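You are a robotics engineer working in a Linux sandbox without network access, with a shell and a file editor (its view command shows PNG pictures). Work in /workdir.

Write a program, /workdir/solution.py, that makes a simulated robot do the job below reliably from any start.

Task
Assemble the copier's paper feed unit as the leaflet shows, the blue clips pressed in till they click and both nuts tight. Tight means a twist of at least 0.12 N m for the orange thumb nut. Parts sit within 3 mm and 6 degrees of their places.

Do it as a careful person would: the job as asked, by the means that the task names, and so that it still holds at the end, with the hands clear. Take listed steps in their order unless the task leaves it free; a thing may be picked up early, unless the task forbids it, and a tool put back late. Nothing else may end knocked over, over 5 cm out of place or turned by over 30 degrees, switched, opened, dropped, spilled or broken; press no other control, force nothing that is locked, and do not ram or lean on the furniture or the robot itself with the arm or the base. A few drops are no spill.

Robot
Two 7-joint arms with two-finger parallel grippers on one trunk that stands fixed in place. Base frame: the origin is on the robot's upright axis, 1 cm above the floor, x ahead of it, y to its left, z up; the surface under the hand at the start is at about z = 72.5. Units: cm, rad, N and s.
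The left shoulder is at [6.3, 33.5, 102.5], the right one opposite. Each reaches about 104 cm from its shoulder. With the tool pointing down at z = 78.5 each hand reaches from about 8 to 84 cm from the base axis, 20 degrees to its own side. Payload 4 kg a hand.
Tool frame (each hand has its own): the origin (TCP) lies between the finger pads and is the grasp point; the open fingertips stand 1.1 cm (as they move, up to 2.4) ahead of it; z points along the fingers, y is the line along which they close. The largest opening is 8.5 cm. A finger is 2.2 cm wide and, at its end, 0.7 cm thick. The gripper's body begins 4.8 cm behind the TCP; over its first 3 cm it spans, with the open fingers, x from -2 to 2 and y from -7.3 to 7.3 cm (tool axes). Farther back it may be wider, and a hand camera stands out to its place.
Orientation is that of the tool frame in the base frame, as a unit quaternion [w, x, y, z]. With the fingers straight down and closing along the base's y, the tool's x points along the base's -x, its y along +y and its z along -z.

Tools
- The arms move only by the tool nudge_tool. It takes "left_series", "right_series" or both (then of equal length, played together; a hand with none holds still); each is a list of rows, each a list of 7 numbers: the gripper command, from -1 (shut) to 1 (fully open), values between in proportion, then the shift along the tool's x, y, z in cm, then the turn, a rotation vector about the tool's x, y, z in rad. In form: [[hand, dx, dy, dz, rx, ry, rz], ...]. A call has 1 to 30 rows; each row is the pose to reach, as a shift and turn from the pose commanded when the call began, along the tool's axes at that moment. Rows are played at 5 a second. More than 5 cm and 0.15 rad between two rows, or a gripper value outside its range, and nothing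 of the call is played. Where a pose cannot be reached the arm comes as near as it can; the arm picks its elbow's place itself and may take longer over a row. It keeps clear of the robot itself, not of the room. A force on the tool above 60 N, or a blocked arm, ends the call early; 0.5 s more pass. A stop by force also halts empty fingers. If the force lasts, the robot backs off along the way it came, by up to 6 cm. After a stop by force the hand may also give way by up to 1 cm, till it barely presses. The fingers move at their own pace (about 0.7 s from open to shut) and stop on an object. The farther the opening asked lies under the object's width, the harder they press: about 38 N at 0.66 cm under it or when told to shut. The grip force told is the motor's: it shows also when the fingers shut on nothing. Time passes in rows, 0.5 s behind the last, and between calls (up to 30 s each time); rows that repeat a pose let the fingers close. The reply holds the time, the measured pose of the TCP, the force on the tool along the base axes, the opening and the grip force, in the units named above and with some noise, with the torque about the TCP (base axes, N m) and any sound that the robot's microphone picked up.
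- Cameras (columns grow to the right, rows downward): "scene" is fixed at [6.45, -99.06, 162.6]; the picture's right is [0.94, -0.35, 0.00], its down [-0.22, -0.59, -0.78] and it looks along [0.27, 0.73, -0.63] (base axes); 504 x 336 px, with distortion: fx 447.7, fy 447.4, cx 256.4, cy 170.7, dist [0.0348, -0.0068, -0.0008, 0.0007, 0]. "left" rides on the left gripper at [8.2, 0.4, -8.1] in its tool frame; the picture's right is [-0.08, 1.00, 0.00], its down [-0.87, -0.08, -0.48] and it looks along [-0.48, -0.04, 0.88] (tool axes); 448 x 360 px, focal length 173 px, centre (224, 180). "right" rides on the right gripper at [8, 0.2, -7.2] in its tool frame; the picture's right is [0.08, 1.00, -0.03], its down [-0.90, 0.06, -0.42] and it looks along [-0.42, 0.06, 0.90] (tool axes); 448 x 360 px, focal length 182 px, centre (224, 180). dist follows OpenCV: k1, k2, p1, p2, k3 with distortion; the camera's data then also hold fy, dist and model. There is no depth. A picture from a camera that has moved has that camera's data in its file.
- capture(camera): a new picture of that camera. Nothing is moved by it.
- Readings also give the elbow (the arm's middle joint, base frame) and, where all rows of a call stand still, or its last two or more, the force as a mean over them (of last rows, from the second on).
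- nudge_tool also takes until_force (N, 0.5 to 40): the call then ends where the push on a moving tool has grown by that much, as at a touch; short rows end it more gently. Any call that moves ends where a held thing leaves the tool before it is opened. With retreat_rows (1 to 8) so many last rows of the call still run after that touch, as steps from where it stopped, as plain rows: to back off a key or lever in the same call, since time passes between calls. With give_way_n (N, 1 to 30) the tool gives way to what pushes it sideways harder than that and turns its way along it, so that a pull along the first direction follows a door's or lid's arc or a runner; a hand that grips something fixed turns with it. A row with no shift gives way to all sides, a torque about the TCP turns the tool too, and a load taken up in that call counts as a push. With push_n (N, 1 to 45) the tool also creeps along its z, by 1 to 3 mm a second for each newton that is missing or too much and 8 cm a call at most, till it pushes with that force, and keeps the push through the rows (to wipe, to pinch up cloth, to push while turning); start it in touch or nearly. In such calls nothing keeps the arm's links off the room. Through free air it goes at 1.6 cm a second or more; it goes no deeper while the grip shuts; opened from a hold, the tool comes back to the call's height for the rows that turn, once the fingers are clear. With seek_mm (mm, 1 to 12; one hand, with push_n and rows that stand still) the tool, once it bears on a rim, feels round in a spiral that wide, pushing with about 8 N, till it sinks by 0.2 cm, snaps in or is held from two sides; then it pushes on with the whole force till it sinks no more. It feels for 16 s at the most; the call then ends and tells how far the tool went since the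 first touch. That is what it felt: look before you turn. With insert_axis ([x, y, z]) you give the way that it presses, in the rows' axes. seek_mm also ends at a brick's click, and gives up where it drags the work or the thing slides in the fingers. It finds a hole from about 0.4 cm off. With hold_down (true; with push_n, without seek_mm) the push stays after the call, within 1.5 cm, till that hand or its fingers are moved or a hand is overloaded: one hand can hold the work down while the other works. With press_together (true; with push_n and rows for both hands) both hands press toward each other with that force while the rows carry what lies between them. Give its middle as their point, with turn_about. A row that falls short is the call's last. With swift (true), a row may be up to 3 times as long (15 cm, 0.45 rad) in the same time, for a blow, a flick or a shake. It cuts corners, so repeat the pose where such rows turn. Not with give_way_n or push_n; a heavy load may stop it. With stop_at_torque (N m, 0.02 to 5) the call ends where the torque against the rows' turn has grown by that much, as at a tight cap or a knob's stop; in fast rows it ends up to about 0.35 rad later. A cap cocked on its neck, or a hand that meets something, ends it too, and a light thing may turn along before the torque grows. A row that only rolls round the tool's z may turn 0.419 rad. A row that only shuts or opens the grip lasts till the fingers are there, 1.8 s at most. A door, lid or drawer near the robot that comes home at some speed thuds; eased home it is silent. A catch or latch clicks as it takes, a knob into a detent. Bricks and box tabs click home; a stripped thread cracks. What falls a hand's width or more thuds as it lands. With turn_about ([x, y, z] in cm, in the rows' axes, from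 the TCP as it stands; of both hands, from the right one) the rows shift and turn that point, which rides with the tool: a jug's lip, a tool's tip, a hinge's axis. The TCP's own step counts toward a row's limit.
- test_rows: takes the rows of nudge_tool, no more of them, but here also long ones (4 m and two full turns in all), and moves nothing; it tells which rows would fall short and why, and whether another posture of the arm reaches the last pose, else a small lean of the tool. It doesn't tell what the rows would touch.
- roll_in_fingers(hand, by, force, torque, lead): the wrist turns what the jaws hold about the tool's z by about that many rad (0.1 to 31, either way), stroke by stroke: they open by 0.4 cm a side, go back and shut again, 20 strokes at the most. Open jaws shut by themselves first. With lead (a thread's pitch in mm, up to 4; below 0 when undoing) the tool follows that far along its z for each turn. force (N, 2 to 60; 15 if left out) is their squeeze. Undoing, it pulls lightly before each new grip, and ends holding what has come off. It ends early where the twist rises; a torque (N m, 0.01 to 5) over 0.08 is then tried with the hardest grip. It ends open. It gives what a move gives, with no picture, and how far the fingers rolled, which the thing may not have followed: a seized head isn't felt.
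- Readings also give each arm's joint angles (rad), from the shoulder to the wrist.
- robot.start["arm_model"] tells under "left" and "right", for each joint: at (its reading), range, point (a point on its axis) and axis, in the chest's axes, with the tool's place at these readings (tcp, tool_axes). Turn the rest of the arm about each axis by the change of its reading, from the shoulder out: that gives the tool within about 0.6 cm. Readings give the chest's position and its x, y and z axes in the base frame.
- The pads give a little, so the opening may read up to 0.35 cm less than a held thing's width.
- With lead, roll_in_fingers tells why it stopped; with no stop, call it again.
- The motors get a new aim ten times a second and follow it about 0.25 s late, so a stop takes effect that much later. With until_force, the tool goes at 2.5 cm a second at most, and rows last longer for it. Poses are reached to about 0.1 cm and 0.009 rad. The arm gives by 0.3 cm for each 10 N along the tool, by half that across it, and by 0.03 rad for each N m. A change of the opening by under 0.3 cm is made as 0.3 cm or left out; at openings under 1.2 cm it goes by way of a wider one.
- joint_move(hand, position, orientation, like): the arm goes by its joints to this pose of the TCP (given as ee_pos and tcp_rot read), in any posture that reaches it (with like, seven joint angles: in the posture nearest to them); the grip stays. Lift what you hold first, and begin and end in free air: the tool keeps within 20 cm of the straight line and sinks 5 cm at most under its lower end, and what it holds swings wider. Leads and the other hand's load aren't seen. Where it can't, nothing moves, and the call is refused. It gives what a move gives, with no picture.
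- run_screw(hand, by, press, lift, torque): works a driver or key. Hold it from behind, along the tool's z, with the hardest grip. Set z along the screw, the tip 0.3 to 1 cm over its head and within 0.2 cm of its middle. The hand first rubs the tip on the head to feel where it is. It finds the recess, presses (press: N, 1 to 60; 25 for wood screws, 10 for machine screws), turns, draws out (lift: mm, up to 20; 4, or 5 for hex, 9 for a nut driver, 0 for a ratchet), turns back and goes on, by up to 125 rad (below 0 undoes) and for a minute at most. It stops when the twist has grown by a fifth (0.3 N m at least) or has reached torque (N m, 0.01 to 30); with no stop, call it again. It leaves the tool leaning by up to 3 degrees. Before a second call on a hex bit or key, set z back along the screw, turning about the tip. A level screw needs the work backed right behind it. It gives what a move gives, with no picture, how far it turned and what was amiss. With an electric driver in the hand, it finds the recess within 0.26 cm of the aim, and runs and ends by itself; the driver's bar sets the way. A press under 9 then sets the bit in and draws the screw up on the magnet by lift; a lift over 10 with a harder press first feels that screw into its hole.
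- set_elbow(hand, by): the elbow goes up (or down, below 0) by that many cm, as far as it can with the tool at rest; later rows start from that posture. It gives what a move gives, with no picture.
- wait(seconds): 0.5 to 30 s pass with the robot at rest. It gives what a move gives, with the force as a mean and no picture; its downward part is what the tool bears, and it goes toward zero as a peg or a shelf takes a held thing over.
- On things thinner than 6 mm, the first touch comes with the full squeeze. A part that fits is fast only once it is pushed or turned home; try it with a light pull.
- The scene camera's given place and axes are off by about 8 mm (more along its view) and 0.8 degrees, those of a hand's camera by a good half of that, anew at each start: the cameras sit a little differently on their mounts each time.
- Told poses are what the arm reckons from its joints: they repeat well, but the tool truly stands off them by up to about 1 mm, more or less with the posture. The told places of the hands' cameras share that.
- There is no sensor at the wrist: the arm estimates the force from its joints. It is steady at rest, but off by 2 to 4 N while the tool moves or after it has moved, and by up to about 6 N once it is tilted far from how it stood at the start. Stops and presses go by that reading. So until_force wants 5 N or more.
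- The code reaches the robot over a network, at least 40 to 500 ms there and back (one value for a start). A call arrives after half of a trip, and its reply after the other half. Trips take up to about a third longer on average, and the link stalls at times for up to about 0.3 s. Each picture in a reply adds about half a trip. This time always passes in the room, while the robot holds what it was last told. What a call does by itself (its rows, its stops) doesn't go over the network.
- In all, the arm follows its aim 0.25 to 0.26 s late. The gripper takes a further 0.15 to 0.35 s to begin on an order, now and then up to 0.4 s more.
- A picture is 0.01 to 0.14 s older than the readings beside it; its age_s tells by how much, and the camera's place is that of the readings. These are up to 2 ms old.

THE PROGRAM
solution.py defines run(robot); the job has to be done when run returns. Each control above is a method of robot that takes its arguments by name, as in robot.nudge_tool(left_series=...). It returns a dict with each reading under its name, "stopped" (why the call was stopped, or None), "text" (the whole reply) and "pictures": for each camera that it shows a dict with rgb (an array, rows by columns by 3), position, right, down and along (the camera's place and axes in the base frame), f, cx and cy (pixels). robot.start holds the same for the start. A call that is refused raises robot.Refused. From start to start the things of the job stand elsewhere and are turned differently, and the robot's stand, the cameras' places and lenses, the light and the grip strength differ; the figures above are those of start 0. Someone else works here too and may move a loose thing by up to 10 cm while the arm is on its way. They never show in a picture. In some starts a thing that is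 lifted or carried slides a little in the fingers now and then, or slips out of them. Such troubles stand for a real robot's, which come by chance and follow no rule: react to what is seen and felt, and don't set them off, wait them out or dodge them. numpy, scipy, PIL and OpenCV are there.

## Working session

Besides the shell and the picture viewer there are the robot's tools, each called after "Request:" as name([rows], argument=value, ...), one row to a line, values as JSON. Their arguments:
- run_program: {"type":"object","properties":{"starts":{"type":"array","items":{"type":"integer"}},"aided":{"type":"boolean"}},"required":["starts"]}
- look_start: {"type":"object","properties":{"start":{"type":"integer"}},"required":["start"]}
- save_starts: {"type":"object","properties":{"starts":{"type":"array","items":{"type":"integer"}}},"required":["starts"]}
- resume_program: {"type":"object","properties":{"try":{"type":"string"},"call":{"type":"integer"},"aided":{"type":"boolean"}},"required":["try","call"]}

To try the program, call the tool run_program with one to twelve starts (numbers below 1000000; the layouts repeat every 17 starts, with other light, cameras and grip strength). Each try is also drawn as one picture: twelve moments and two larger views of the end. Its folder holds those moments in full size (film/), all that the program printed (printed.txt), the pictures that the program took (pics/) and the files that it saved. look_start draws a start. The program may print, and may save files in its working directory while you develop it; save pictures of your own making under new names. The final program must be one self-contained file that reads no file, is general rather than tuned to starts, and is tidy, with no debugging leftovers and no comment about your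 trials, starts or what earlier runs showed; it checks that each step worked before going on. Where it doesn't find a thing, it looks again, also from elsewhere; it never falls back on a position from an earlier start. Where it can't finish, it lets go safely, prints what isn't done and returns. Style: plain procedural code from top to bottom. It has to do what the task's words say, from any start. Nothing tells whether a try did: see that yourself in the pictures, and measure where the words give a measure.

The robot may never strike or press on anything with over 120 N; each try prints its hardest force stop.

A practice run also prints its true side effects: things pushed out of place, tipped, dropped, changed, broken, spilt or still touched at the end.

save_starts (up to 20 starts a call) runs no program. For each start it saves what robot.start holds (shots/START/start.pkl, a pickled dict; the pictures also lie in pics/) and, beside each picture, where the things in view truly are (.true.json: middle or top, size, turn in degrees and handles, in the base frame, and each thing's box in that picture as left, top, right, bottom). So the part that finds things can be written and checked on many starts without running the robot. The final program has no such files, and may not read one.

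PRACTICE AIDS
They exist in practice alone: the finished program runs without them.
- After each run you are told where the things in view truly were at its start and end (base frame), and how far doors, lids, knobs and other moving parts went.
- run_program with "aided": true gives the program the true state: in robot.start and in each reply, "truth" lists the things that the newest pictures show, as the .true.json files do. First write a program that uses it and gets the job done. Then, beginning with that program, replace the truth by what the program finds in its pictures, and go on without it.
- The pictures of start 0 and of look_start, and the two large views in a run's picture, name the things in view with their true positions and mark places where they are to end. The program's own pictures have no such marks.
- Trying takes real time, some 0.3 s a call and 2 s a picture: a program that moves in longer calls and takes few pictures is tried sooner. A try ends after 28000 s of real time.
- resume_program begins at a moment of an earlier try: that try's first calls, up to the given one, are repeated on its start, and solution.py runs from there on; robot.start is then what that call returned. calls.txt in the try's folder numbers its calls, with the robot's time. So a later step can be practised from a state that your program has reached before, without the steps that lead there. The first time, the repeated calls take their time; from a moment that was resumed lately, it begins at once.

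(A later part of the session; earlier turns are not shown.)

View /workdir/tmp/a.png

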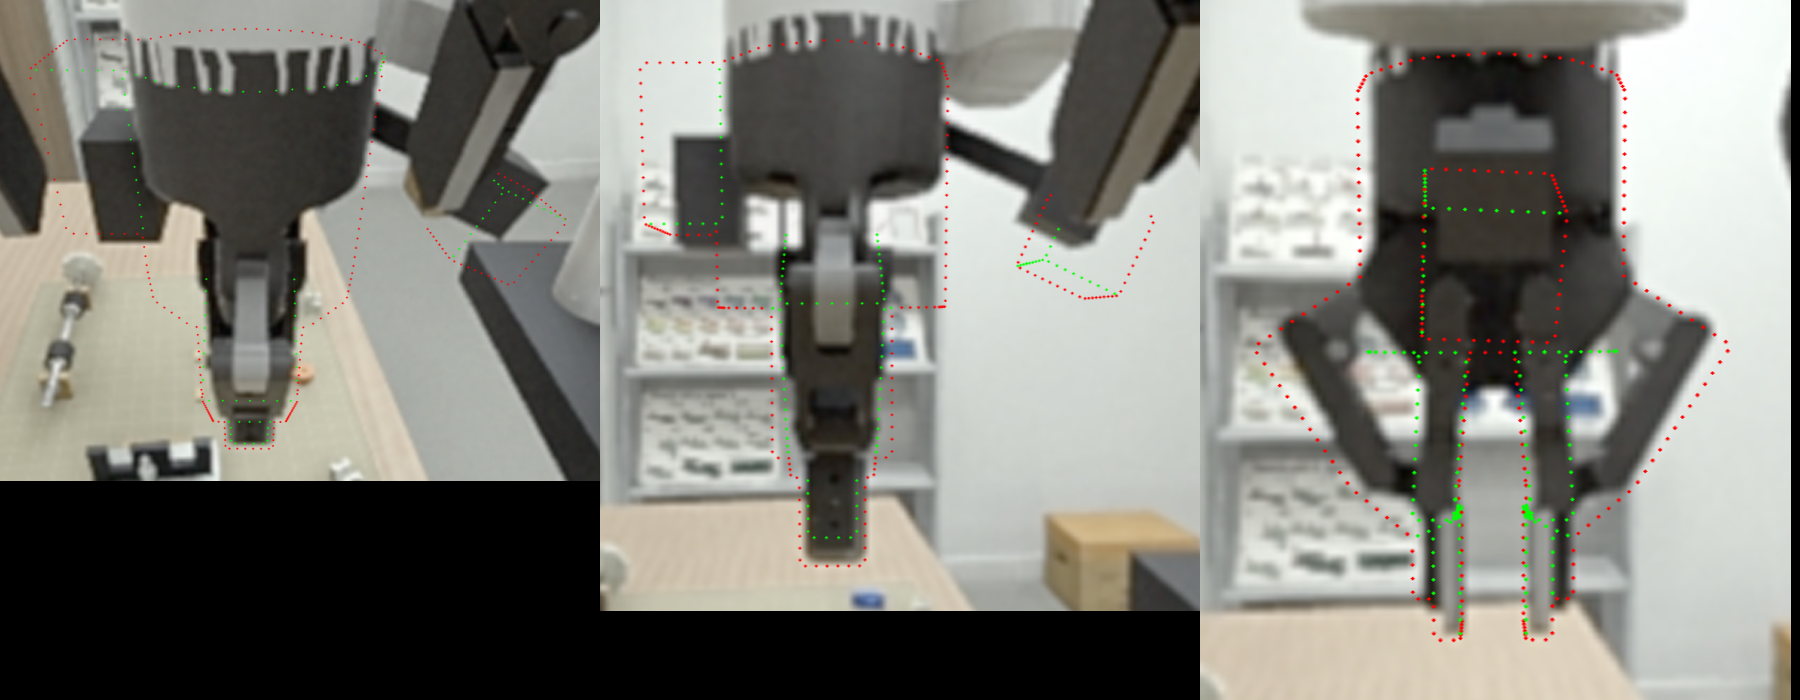

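```bash
cd /workdir && ls -la . src dev tmp runs && cat src/s1_geom.py
```

```text
.:
total 48
drwxr-xr-x  9 agent agent 4096 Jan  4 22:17 .
drwxr-xr-x 22 root  root  4096 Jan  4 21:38 ..
-rw-r--r--  1 agent agent   30 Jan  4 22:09 .bashrc
drwxr-xr-x  2 agent agent 4096 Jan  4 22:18 dev
drwxr-xr-x  2 agent agent 4096 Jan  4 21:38 pics
drwxr-xr-x  7 agent agent 4096 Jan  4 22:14 runs
drwxr-xr-x 39 agent agent 4096 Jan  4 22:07 shots
-rw-r--r--  1 agent agent 3269 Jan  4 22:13 solution.py
drwxr-xr-x  2 agent agent 4096 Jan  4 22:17 src
drwxr-xr-x  3 agent agent 4096 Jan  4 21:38 start0
drwxr-xr-x  2 agent agent 4096 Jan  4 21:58 tmp

dev:
total 64
drwxr-xr-x 2 agent agent 4096 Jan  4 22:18 .
drwxr-xr-x 9 agent agent 4096 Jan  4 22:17 ..
-rw-r--r-- 1 agent agent 2450 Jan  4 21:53 base0.py
-rw-r--r-- 1 agent agent 1066 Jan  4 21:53 e1.py
-rw-r--r-- 1 agent agent 2439 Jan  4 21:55 e2.py
-rw-r--r-- 1 agent agent 1800 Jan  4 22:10 e3.py
-rw-r--r-- 1 agent agent  819 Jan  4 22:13 e4.py
-rw-r--r-- 1 agent agent 7141 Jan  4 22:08 eng0.py
-rw-r--r-- 1 agent agent 1101 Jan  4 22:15 fit_fing.py
-rw-r--r-- 1 agent agent 4018 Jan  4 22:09 fit_frame.py
-rw-r--r-- 1 agent agent 2849 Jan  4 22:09 fit_parts.py
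-rw-r--r-- 1 agent agent 2280 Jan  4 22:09 frameP.pkl
-rw-r--r-- 1 agent agent 1711 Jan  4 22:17 lib.py
-rw-r--r-- 1 agent agent  792 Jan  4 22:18 t_hand.py
-rw-r--r-- 1 agent agent  831 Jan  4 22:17 t_start.py

runs:
total 28
drwxr-xr-x 7 agent agent 4096 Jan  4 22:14 .
drwxr-xr-x 9 agent agent 4096 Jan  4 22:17 ..
drwxr-xr-x 3 agent agent 4096 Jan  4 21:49 002_start0
drwxr-xr-x 4 agent agent 4096 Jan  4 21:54 003_start0
drwxr-xr-x 4 agent agent 4096 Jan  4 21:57 004_start0
drwxr-xr-x 4 agent agent 4096 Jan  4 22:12 006_start0
drwxr-xr-x 4 agent agent 4096 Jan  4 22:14 007_start0

src:
total 32
drwxr-xr-x 2 agent agent 4096 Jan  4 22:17 .
drwxr-xr-x 9 agent agent 4096 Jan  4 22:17 ..
-rw-r--r-- 1 agent agent 9061 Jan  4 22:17 s1_geom.py
-rw-r--r-- 1 agent agent 9988 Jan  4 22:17 s2_see.py

tmp:
total 4516
drwxr-xr-x 2 agent agent    4096 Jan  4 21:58 .
drwxr-xr-x 9 agent agent    4096 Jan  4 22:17 ..
-rw-r--r-- 1 agent agent 1136313 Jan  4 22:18 a.png
-rw-r--r-- 1 agent agent 2482807 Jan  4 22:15 b.png
-rw-r--r-- 1 agent agent  975635 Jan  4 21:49 c.png
-rw-r--r-- 1 agent agent     882 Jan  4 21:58 pc.py
-rw-r--r-- 1 agent agent     915 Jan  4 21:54 pk.py
-rw-r--r-- 1 agent agent     600 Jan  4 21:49 up.py
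"""Assembles the copier's paper feed unit. Units: cm, rad, N. Poses are 4 x 4 matrices.

The frame's own axes: x to the robot's right, y away from the robot, z up from the board.
"""
from itertools import product
from types import SimpleNamespace as Record

import cv2
import numpy as np
from numpy.linalg import inv, norm
from scipy.spatial.transform import Rotation

HANDS = ("right", "left")
X, Y, Z = np.eye(3)
DOWN = np.diag([-1.0, 1.0, -1.0, 1.0])
job = Record()


# ---------------------------------------------------------------- poses

def unit(v):
    return v / np.maximum(norm(v, axis=-1, keepdims=True), 1e-12)


def shift(v):
    pose = np.eye(4)
    pose[:3, 3] = v
    return pose


def turn(v):
    pose = np.eye(4)
    pose[:3, :3] = cv2.Rodrigues(np.array(v, float))[0]
    return pose


def nudged(x):
    return shift(x[:3]) @ turn(x[3:6])


def at(pose):
    return pose[:3, 3].copy()


def attitude(pose):
    return shift(-at(pose)) @ pose


def turned(pose, v):
    """The pose turned about base axes through its own origin."""
    return shift(at(pose)) @ turn(v) @ attitude(pose)


def turn_of(pose):
    return Rotation.from_matrix(pose[:3, :3]).as_rotvec()


def swing(a, b):
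    """The shortest turn that takes direction a to direction b."""
    return unit(np.cross(a, b)) * np.arctan2(norm(np.cross(a, b)), a @ b)


def apply(pose, points):
    return np.asarray(points, float) @ pose[:3, :3].T + pose[:3, 3]


def grid(*axes):
    return np.stack(np.meshgrid(*axes, indexing="ij"), -1).reshape(-1, len(axes)).astype(float)


def span(half, step):
    return np.arange(-round(half / step), round(half / step) + 1) * step


# ---------------------------------------------------------------- shapes

def prism(colour, corners, low, high, axis=2):
    """A convex solid: its planes, and its edges as (start, end, one face's normal, the other's)."""
    corners = np.asarray(corners, float)
    low, high = sorted((low, high))

    def lift(flat, height):
        return np.roll(np.c_[flat, np.full(len(flat), height)], axis + 1, 1)

    along = np.roll(corners, -1, 0) - corners
    side = lift(unit(along[:, ::-1] * [1, -1]), 0.0)
    side *= np.sign(side[0] @ lift(corners - corners.mean(0), 0.0)[0])
    up, foot, top = lift(0 * corners, 1.0), lift(corners, low), lift(corners, high)
    edges = [(foot, np.roll(foot, -1, 0), side, -up), (top, np.roll(top, -1, 0), side, up),
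             (foot, top, side, np.roll(side, 1, 0))]
    return Record(colour=colour, normals=np.r_[side, up[:1], -up[:1]], offsets=np.r_[(side * foot).sum(1), high, -low],
                  edges=np.vstack([np.stack(e, 1) for e in edges]))


def box(colour, x0, x1, y0, y1, z0, z1):
    return prism(colour, [(x0, y0), (x1, y0), (x1, y1), (x0, y1)], z0, z1)


def slab(colour, x, y, z0, z1):
    return box(colour, -x, x, -y, y, z0, z1)


def rod(colour, radius, low, high, axis=2, centre=(0, 0), sides=24):
    angle = np.arange(sides) * 2 * np.pi / sides
    return prism(colour, centre + radius * np.c_[np.cos(angle), np.sin(angle)], low, high, axis)


def outside(shape, points):
    """How far each point lies outside the shape; below zero inside."""
    return np.maximum.reduceat(points @ shape.normals.T - shape.offsets, shape.first, axis=1).min(1)


def blocked(shape, points, eye, margin=-0.003):
    """Whether the shape cuts the line of sight from each point to the eye."""
    height = points @ shape.normals.T - shape.offsets - margin
    rate = (eye - points) @ shape.normals.T + 1e-12
    cut = -height / rate
    enter = np.maximum.reduceat(np.where(rate < 0, cut, 0), shape.first, axis=1)
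    leave = np.minimum.reduceat(np.where(rate > 0, cut, 1), shape.first, axis=1)
    return (enter < leave).any(1)


def make_shape(solids, gap, scale=1.0):
    """Joins solids and sets points along the edges of the whole."""
    shape = Record(normals=np.vstack([s.normals for s in solids]),
                   offsets=scale * np.concatenate([s.offsets for s in solids]),
                   first=np.cumsum([0] + [len(s.offsets) for s in solids[:-1]]))
    start, end, one, other = np.vstack([s.edges for s in solids]).transpose(1, 0, 2)
    length = norm(end - start, axis=1)
    count = np.maximum(1, np.round(length / gap)).astype(int)
    edge = np.repeat(np.arange(len(count)), count)
    share = np.concatenate([(np.arange(c) + 0.5) / c for c in count])[:, None]
    points = scale * (start[edge] * (1 - share) + end[edge] * share)
    filled = sum(outside(shape, points + 0.004 * (a * one[edge] + b * other[edge])) < 0
                 for a, b in ((1, 1), (1, -1), (-1, 1)))
    real = filled % 2 == 0
    edge = edge[real]
    shape.points, shape.hollow, shape.one, shape.other = points[real], filled[real] == 2, one[edge], other[edge]
    shape.steps = scale * ((end - start) / count[:, None])[edge]
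    shape.smooth = (shape.one * shape.other).sum(1) > 0.8
    shape.colours = np.repeat([s.colour for s in solids], [len(s.edges) for s in solids])[edge]
    shape.corners = scale * np.unique(start, axis=0)
    shape.low, shape.high = shape.corners.min(0), shape.corners.max(0)
    shape.by_colour = {}
    for colour in {s.colour for s in solids}:
        same = [s for s in solids if s.colour == colour]
        shape.by_colour[colour] = shape if len(same) == len(solids) else make_shape(same, 10, scale)
    return shape


SIDES = (-1, 1)
WALL_X, WALL_TOP, SLOT_Y, SLOT_FLOOR, STUD_X, POST_TOP, STUD_TOP = 9.5, 4.8, 2.4, 2.4, 6.8, 5.45, 6.7


def frame_solids():
    solids = [slab("steel", 12.8, 5.2, 0, 0.6), rod("black", 0.34, 0.6, 1.4, centre=(0, -SLOT_Y), sides=12)]
    for a in SIDES:
        wall = a * (WALL_X - 0.4), a * (WALL_X + 0.4)
        solids += [box("black", *wall, -4.8, 4.8, 0.6, SLOT_FLOOR),
                   box("black", *wall, -1.54, 1.54, SLOT_FLOOR, WALL_TOP),
                   box("black", a * 2.05, a * 2.4, -SLOT_Y - 1.3, -SLOT_Y + 1.3, 0.6, 2.3),
                   rod("steel", 0.52, 0.6, POST_TOP, centre=(a * STUD_X, 0), sides=6),
                   rod("steel", 0.25, POST_TOP, STUD_TOP, centre=(a * STUD_X, 0), sides=12)]
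        for b in SIDES:
            solids += [box("black", *wall, b * 3.26, b * 4.8, SLOT_FLOOR, WALL_TOP),
                       box("black", a * 1.51, a * 2.05, b * 0.95 - SLOT_Y, b * 1.3 - SLOT_Y, 0.6, 2.3)]
    return solids


def shaft_solids(colour, radius, rollers):
    solids = [rod("steel", 0.4, -10.75, 11.7, 0, sides=16), rod("white", 2.35, 10.75, 11.35, 0, sides=32)]
    solids += [rod("steel", 0.65, a * 8.3, a * 8.65, 0, sides=16) for a in SIDES]
    for low, high in rollers:
        solids += [rod(colour, radius, low, high, 0), rod("white", 0.8, low - 0.1, high + 0.1, 0, sides=16)]
    return solids


def part_solids():
    bearing = [slab("white", 0.46, 0.8, -0.9, 0.1)]
    for a in SIDES:
        bearing += [box("white", -0.46, 0.46, a * 0.445, a * 0.8, 0.1, 0.9),
                    box("white", a * 0.46, a * 0.755, -1.1, 1.1, -0.9, 0.1)]
        bearing += [box("white", a * 0.46, a * 0.755, b * 0.445, b * 1.1, 0.1, 0.9) for b in SIDES]
    return {
        "spring": [rod("steel", 0.65, -0.6, 0.59), rod("hole", 0.45, 0, 0.6, sides=16)],
        "pad": [slab("black", 2.0, 0.9, -0.3, 0.2), slab("cork", 1.8, 0.8, 0.2, 0.3)],
        "bearing": bearing,
        "green shaft": shaft_solids("green", 1.3, [(-1.6, 1.6)]),
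        "black shaft": shaft_solids("black", 1.3, [(-5.33, -3.08), (3.08, 5.33)]),
        "clip": [slab("blue", 0.68, 1.5, -0.42, -0.06), slab("blue", 0.57, 0.88, -0.06, 0.96),
                 slab("blue", 0.36, 0.78, -0.96, -0.42)],
        "guide": [slab("grey", 8.2, 1.5, -0.6, -0.2), slab("grey", 4.0, 0.2, -0.2, 0.6)]
                 + [rod("hole", 0.3, -0.3, -0.19, centre=(a * STUD_X, 0), sides=16) for a in SIDES],
        "nut": [rod("orange", 0.99, -0.25, 0.74, sides=32), rod("orange", 0.65, -0.74, -0.25),
                rod("hole", 0.28, -0.75, 0.75, sides=12)],
    }


def fingertip(opening):
    """How far the fingertips stand ahead of the TCP."""
    return np.sqrt(5.75 ** 2 - (opening / 2 - 0.57) ** 2) - 3.3


def finger_solids(opening):
    tip, inner = fingertip(opening), opening / 2
    return [box("black", -1.07, 0.9, a * inner, a * (inner + 0.75), tip - 3.75, tip - 0.05) for a in SIDES]


def hand_solids(opening):
    tip, inner = fingertip(opening), opening / 2
    solids = [rod("black", 4.0, -14, -6.3, sides=12)]
    for a in SIDES:
        def side(corners, half):
            return prism("black", np.array(corners) * [a, 1], -half, half, 0)
        solids += [box("black", -1.1, 1.1, a * inner, a * (inner + 0.8), tip - 3.75, tip),
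                   box("black", -0.8, 0.8, a * (inner + 0.8), a * (inner + 1.45), tip - 3.75, tip - 1.2),
                   side([(inner + 0.1, tip - 3.75), (inner + 1.4, tip - 3.2), (inner + 3.2, tip - 4.7),
                         (7.0, -5.8 - 0.65 * inner), (3.0, -9.0), (inner + 0.1, tip - 5.0)], 1.35),
                   side([(inner + 0.15, tip - 3.85), (inner + 1.35, tip - 3.85), (2.0, -7.8), (0.6, -7.8)], 1.95)]
    return solids
```

```bash
cd /workdir && cat src/s2_see.py && cat dev/lib.py && cat dev/base0.py && cat dev/t_start.py
```

```text
# ---------------------------------------------------------------- pictures

def make_view(hand, picture):
    """A picture with the tool's pose and the maps that shapes are matched against."""
    arm = job.arms[hand]
    tool = told_pose(picture) @ inv(arm.told_mount)
    opening = round(max(job.reply[hand + "_gripper_width"], 0.0), 2)
    image = cv2.GaussianBlur(np.asarray(picture["rgb"], np.float32), (0, 0), 0.5) * arm.balance
    return Record(arm=arm, tool=tool, opening=opening, image=image, f=picture["f"], maps={},
                  centre=np.array([picture["cx"], picture["cy"]]) - 0.5, hand=make_shape(hand_solids(opening), 10))


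def told_pose(picture):
    u, _, vt = np.linalg.svd(np.array([picture["right"], picture["down"], picture["along"]]).T)
    pose = shift(picture["position"])
    pose[:3, :3] = u @ vt
    return pose


def snap(hand):
    return make_view(hand, job.robot.capture(camera=hand)["pictures"][hand])


def camera(view):
    return view.tool @ view.arm.mount


def pixels(view, seen):
    """Where points given in the camera's axes show in the picture."""
    return seen[..., :2] / np.maximum(seen[..., 2:], 0.5) * view.f + view.centre


def in_sight(view, seen, margin=0.1):
    """Which of these points lie in the picture and are not behind the gripper."""
    good = (seen[:, 2] > 2) & (np.abs(pixels(view, seen) - view.centre) < view.centre - 3).all(1)
    good[good] = ~blocked(view.hand, apply(view.arm.mount, seen[good]), at(view.arm.mount), margin)
    return good


def sample(image, uv, mode=cv2.INTER_LINEAR):
    return cv2.remap(image, uv.astype(np.float32), None, mode, borderMode=cv2.BORDER_REPLICATE)


def ramp(value, low, high):
    return np.clip((value - low) / (high - low), 0, 1)


def likeness(view, colour):
    """How much each pixel looks like a colour, from 0 to 1; None for colours that tell nothing."""
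    if colour not in view.maps:
        r, g, b = view.image.transpose(2, 0, 1) + 10
        level = np.median(g[:180:4, ::4])
        if colour == "black":
            like = ramp(np.maximum(r, b) / level, 0.75, 0.3)
        elif colour == "hole":
            like = ramp(g / level, 1.0, 0.3)
        elif colour == "blue":
            like = ramp((b - r) / (b + r), 0.08, 0.3)
        elif colour == "green":
            like = ramp((g - np.maximum(r, b)) / g, 0.04, 0.2)
        elif colour == "orange":
            like = ramp((r - g) / (r + g), 0.08, 0.22) * ramp((r - b) / (r + b), 0.15, 0.35)
        else:
            like = None
        view.maps[colour] = like
    return view.maps[colour]


def outline(shape, view, placed, screens=()):
    """The edge points of a shape, placed in the camera's axes, that the picture shows."""
    eye = at(inv(placed))
    sight = unit(eye - shape.points)
    one, other = (sight * shape.one).sum(1), (sight * shape.other).sum(1)
    i = np.flatnonzero(np.where(shape.smooth, one * other < 0, (one > 0) | (other > 0) | shape.hollow))
    i = i[in_sight(view, apply(placed, shape.points[i]))]
    i = i[~blocked(shape, shape.points[i], eye)]
    for screen in screens:
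        to_screen = inv(screen.pose) @ camera(view)
        i = i[~blocked(screen.shape, apply(to_screen @ placed, shape.points[i]), at(to_screen), 0.1)]
    points, out = shape.points[i], unit(shape.one[i] + shape.other[i])
    uv = pixels(view, apply(placed, points))
    along = pixels(view, apply(placed, points + shape.steps[i])) - uv
    normal = unit(along[:, ::-1] * [1, -1])
    normal[((pixels(view, apply(placed, points + 0.01 * out)) - uv) * normal).sum(1) < 0] *= -1
    rim = one[i] * other[i] < 0
    for colour, same in shape.by_colour.items():
        k = rim & (shape.colours[i] == colour)
        rim[k] = ~blocked(same, eye + 5 * (points[k] + 0.05 * out[k] - eye), eye)
    return Record(points=points, uv=uv, normal=normal, length=norm(along, axis=1), rim=rim, colours=shape.colours[i])


def select(edge, keep):
    return Record(**{name: value[keep] for name, value in vars(edge).items()})


def find_edges(view, edge, reach):
    """For each edge point: how far along its normal the picture has an edge, and how clear that is."""
    steps = span(reach + 1, 0.5)
    lines = edge.uv[:, None] + steps[:, None] * edge.normal[:, None]
    aside = 0.8 * edge.normal[:, None, ::-1] * [1, -1]
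    profile = sum(sample(view.image, lines + k * aside, cv2.INTER_CUBIC) for k in (-1, 0, 1)) / 3
    slope = norm(profile[:, 2:] - profile[:, :-2], axis=2) / np.sqrt(3)
    merit = slope[:, 1:-1] * ((slope[:, 1:-1] >= slope[:, 2:]) & (slope[:, 1:-1] > slope[:, :-2]))
    for colour in set(edge.colours[edge.rim]):
        if likeness(view, colour) is not None:
            k = edge.rim & (edge.colours == colour)
            inner, outer = (sample(likeness(view, colour), lines[k, 2:-2] + d * edge.normal[k, None]) for d in (-1.3, 1.3))
            merit[k] *= ramp(inner - outer, 0, 0.2)
    best = (np.sqrt(merit) * np.exp(-0.5 * (steps[2:-2] / reach) ** 2)).argmax(1)
    rows = np.arange(len(best))
    a, b, c = (slope[rows, best + k] for k in range(3))
    peak = np.clip(0.25 * (a - c) / np.minimum(a - 2 * b + c, -1e-6), -0.25, 0.25)
    glare = 0.09 * np.sign((profile[rows, best + 3] - profile[rows, best + 1]).sum(1))
    return steps[best + 2] + peak + glare, ramp(merit[rows, best], 2, 20)


def adjust(sights, place, spread, reaches, x=None):
    """Finds the numbers x that lay outlines on the pictures' edges.

    sights: (view, function that gives the outline of a placed shape); place(x): the placing for each sight;
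    spread: how far each number is expected to lie from zero. Also gives the share of edge points that agree.
    """
    x = np.zeros(len(spread)) if x is None else x
    prior = np.asarray(spread, float) ** -2
    agree = np.zeros(len(sights))
    for reach in reaches:
        placed = np.array(place(x))
        change = np.array([(np.array(place(x + 1e-5 * e)) - placed)[:, :3] / 1e-5 for e in np.eye(len(x))])
        rows = []
        for k, (view, trace) in enumerate(sights):
            edge = trace(view, placed[k])
            if len(edge.uv):
                miss, clear = find_edges(view, edge, reach)
                seen = apply(placed[k], edge.points)
                pull = np.c_[edge.normal, -(edge.normal * seen[:, :2]).sum(1) / seen[:, 2]] * view.f / seen[:, 2:]
                lever = pull[:, :, None] * np.c_[edge.points, np.ones(len(seen))][:, None]
                rows.append((lever.reshape(-1, 12) @ change[:, k].reshape(-1, 12).T, miss,
                             clear * np.minimum(edge.length, 2), np.full(len(miss), k)))
        if not rows:
            break
        slope, miss, weight, owner = (np.concatenate(column) for column in zip(*rows))
        step = np.zeros(len(x))
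        for width in max(0.3, reach / 5) * np.array([4, 2, 1.5, 1, 1, 1]):
            w = 2 * weight / (1 + ((miss - slope @ step) / width) ** 2)
            step = np.linalg.solve(slope.T @ (slope * w[:, None]) + np.diag(prior), slope.T @ (w * miss) - prior * x)
        x = x + step
        fits = (np.abs(miss - slope @ step) < 0.7) & (weight > 0.1)
        agree = np.bincount(owner, fits, len(sights)) / np.maximum(np.bincount(owner, None, len(sights)), 20)
    return x, agree


# ---------------------------------------------------------------- the cameras and the frame

def finger_outline(view, placed):
    bare = Record(**{**vars(view), "hand": make_shape(hand_solids(view.opening)[:1], 10)})
    edge = outline(make_shape(finger_solids(view.opening), 0.1), bare, placed)
    free = (edge.points[:, 2] > fingertip(view.opening) - 0.6) | (np.abs(edge.points[:, 1]) < view.opening / 2 + 0.01)
    return select(edge, edge.rim & free)


def frame_outline(view, placed, screens=()):
    edge = outline(job.frame.shape, view, placed, screens)
    return select(edge, edge.rim & (edge.colours == "black"))


def mount_from_fingers(view):
    """Corrects the camera's place on the hand by where the fingers show in its picture."""
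    arm = view.arm
    edge = finger_outline(view, inv(arm.mount))
    offsets = grid(span(0.9, 0.1), span(0.9, 0.1), span(3.6, 0.15))
    uv = pixels(view, apply(inv(arm.mount), edge.points) - offsets[:, None])
    shade = np.log(cv2.GaussianBlur(view.image.mean(2), (0, 0), 1.0) + 30)
    score = np.minimum(sample(shade, uv + 2 * edge.normal) - sample(shade, uv - 2 * edge.normal), 0.5).mean(1)
    rough = arm.mount @ shift(offsets[score.argmax()])
    x, agree = adjust([(view, finger_outline)], lambda x: [inv(rough @ shift(x))], [0.3] * 3, [3, 2, 1.5])
    if agree[0] > 0.6:
        arm.mount = rough @ shift(x)
    return agree[0]


def spot_frame(view, height):
    """Finds the frame in a picture from afar, by its black walls and brackets; None if it isn't there."""
    dark = np.r_[grid([-9.2, 9.2], span(4, 1), [1.5]), grid([-9.2, 9.2], [-3.9, -0.8, 0.8, 3.9], [3.7]),
                 grid([-2.1, 2.1], [-3.2, -2.6, -2.0, -1.4], [1.4])]
    light = np.r_[grid(span(4, 2), [1.5, 3.5], [0.6]), grid([-9.2, 9.2], [-7.5, 8.5], [0]),
                  grid([-14.5, 14.5, -4.6, 4.6], [-3.5, -1.5], [0.6])]
    shade = cv2.GaussianBlur(likeness(view, "black"), (0, 0), 1.2)
    spots = grid(np.arange(25, 90, 0.6), span(36, 0.6), [height])
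    spots = spots[in_sight(view, apply(inv(camera(view)), spots), 1.0)]
    guesses = []
    for yaw in -np.pi / 2 + span(0.56, 0.07):
        a, b = (sample(shade, pixels(view, apply(inv(camera(view)), apply(turn(Z * yaw), p) + spots[:, None]))).mean(1)
                for p in (dark, light))
        guesses.append(((a - b).max(), yaw, (a - b).argmax()))
    found = []
    for _, yaw, spot in sorted(guesses)[-3:]:
        def pose(x):
            return shift(spots[spot] + x[:3]) @ turn(Z * (yaw + x[3]))
        x, agree = adjust([(view, frame_outline)], lambda x: [inv(camera(view)) @ pose(x)], [1, 1, 2, 0.1],
                          [6, 5, 4, 3, 2, 1.5])
        found.append((agree[0], pose(x)))
    return max(found, key=lambda f: f[0])


import os; os.environ['OPENBLAS_NUM_THREADS']='1'
import glob,pickle,json,time,sys
for _f in sorted(glob.glob('/workdir/src/s*.py')): exec(compile(open(_f).read(),_f,'exec'))
np.set_printoptions(suppress=True,linewidth=170,precision=3)
def sheet(ims,cols,out,W=None,H=None):
    W=W or max(i.shape[1] for i in ims); H=H or max(i.shape[0] for i in ims)
    o=np.zeros((H*((len(ims)+cols-1)//cols),W*cols,3),np.uint8)
    for k,i in enumerate(ims):
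        s=min(W/i.shape[1],H/i.shape[0]); i=cv2.resize(i,(max(1,int(i.shape[1]*s)),max(1,int(i.shape[0]*s))),interpolation=cv2.INTER_AREA if s<1 else cv2.INTER_CUBIC)
        o[k//cols*H:k//cols*H+i.shape[0],k%cols*W:k%cols*W+i.shape[1]]=i
    cv2.imwrite(out,o[...,::-1])
def draw(v,items,s=4,crop=8,text=None,bare=False):
    im=cv2.resize(np.clip(v.image,0,255).astype(np.uint8),None,fx=s,fy=s,interpolation=cv2.INTER_CUBIC); allp=[]
    if bare: v=Record(**{**vars(v),'hand':make_shape([box('black',90,91,90,91,90,91)],10)})
    for shape,pose in items:
        e=outline(shape,v,inv(camera(v))@pose); allp.append(pixels(v,apply(inv(camera(v))@pose,shape.corners)))
        for p,k in zip(e.uv,e.rim): cv2.circle(im,tuple(np.round(((p+.5)*s-.5)*16).astype(int)),16,(255,0,0) if k else (0,255,0),-1,cv2.LINE_AA,4)
    if crop and allp:
        p=np.vstack(allp); lo=np.clip(p.min(0)-crop,0,[440,350]); hi=np.maximum(p.max(0)+crop,lo+8); im=im[int(lo[1]*s):int(hi[1]*s),int(lo[0]*s):int(hi[0]*s)]
    im=im[::-1,::-1].copy()
    if text: cv2.putText(im,text,(2,int(im.shape[1]/14)),0,im.shape[1]/450,(255,0,255),max(1,int(im.shape[1]/250)),cv2.LINE_AA)
    return im
def q2T(p,q):
    M=shift(p); M[:3,:3]=Rotation.from_quat(np.roll(q,-1)).as_matrix(); return M
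import numpy as np, pickle, time, os
from scipy.spatial.transform import Rotation as Rot
S={}
def unit(v): v=np.asarray(v,float); return v/np.linalg.norm(v)
def q2R(q): return Rot.from_quat([q[1],q[2],q[3],q[0]]).as_matrix()
def R2q(R): q=Rot.from_matrix(R).as_quat(); return [float(q[3]),float(q[0]),float(q[1]),float(q[2])]
def rv(v): return Rot.from_rotvec(np.asarray(v,float)).as_matrix()
def Rz(a): return rv([0,0,a])
DOWN=np.diag([-1.,1,-1])
def init(robot):
    S['robot']=robot; S['r']=robot.start; S['n']=0
    for h in ('left','right'):
        S[h]=dict(p=np.array(robot.start[h+'_ee_pos'],float),R=q2R(robot.start[h+'_tcp_rot']),g=1.0)
def pose(h):
    r=S['r']; return np.array(r[h+'_ee_pos'],float),q2R(r[h+'_tcp_rot'])
def go(h,p=None,R=None,w=None,step=4.0,rstep=0.14,hold=0,**kw):
    s=S[h]; p=s['p'] if p is None else np.asarray(p,float); R=s['R'] if R is None else R
    if w is not None: s['g']=float(np.clip(w/8.5*2-1,-1,1))
    while True:
        d=s['R'].T@(p-s['p']); a=Rot.from_matrix(s['R'].T@R).as_rotvec()
        n=max(1,int(np.ceil(max(np.linalg.norm(d)/step,np.linalg.norm(a)/rstep))))
        m=min(n,30-hold,20)
        rows=[[s['g'],*(d*k/n).tolist(),*(a*k/n).tolist()] for k in range(1,m+1)]
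        if m==n: rows+=[rows[-1]]*hold
        r=S['robot'].nudge_tool(**{h+'_series':rows},**kw); S['r']=r
        s['p']=s['p']+s['R']@(d*m/n); s['R']=s['R']@rv(a*m/n)
        if r['stopped'] or kw.get('push_n'):
            s['p'],s['R']=pose(h); return r
        if m==n: return r
def snap(h,name):
    r=S['robot'].capture(camera=h)
    pic=r['pictures'][h]
    pickle.dump(dict(pic=pic,truth=r.get('truth'),pose=pose(h),w=S['r'][h+'_gripper_width']),open(name+'.pkl','wb'))
    return pic
def cam_mount(h):
    pic=S['robot'].start['pictures'][h]; st=S['robot'].start
    p=np.array(st[h+'_ee_pos']); R=q2R(st[h+'_tcp_rot'])
    C=np.array([pic['right'],pic['down'],pic['along']]).T
    u,_,vt=np.linalg.svd(C); C=u@vt
    return R.T@(np.array(pic['position'])-p),R.T@C
def cam_pose(h,target,along,down,dist):
    c,C=cam_mount(h)
    z=unit(along); y=unit(np.array(down)-z*np.dot(down,z)); x=np.cross(y,z)
    R=np.array([x,y,z]).T@C.T
    return np.array(target)-z*dist-R@c,R
def ray(pic,u,v):
    return np.array(pic['along'])+np.array(pic['right'])*(u-pic['cx'])/pic['f']+np.array(pic['down'])*(v-pic['cy'])/pic['f']
def onz(pic,u,v,z):
    d=ray(pic,u,v); o=np.array(pic['position']); return o+d*(z-o[2])/d[2]
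from lib import *
job.frame=Record(shape=make_shape(frame_solids(),0.25,0.96))
for s in sorted(map(int,os.listdir('../shots'))):
    st=pickle.load(open(f'../shots/{s}/start.pkl','rb')); job.reply=st; job.arms={}; o=[]
    tr=[t for t in json.load(open(f'../shots/{s}/pics/000_scene.true.json'))['things'] if 'frame' in t['name']]
    for h in HANDS:
        M=inv(q2T(st[h+'_ee_pos'],st[h+'_tcp_rot']))@told_pose(st['pictures'][h])
        a=job.arms[h]=Record(told_mount=M,mount=M,balance=np.ones(3,np.float32))
        v=make_view(h,st['pictures'][h]); t=time.time(); ag=mount_from_fingers(v)
        o.append('%s %s %.2f'%(at(M).round(1),at(inv(M)@a.mount).round(2),ag))
        if h=='right':
            ag,F=spot_frame(v,74); o.append('F %.2f %s'%(ag,(at(F)[:2]-tr[0]['centre'][:2]).round(1) if tr else ''))
    print(s,*o)
```

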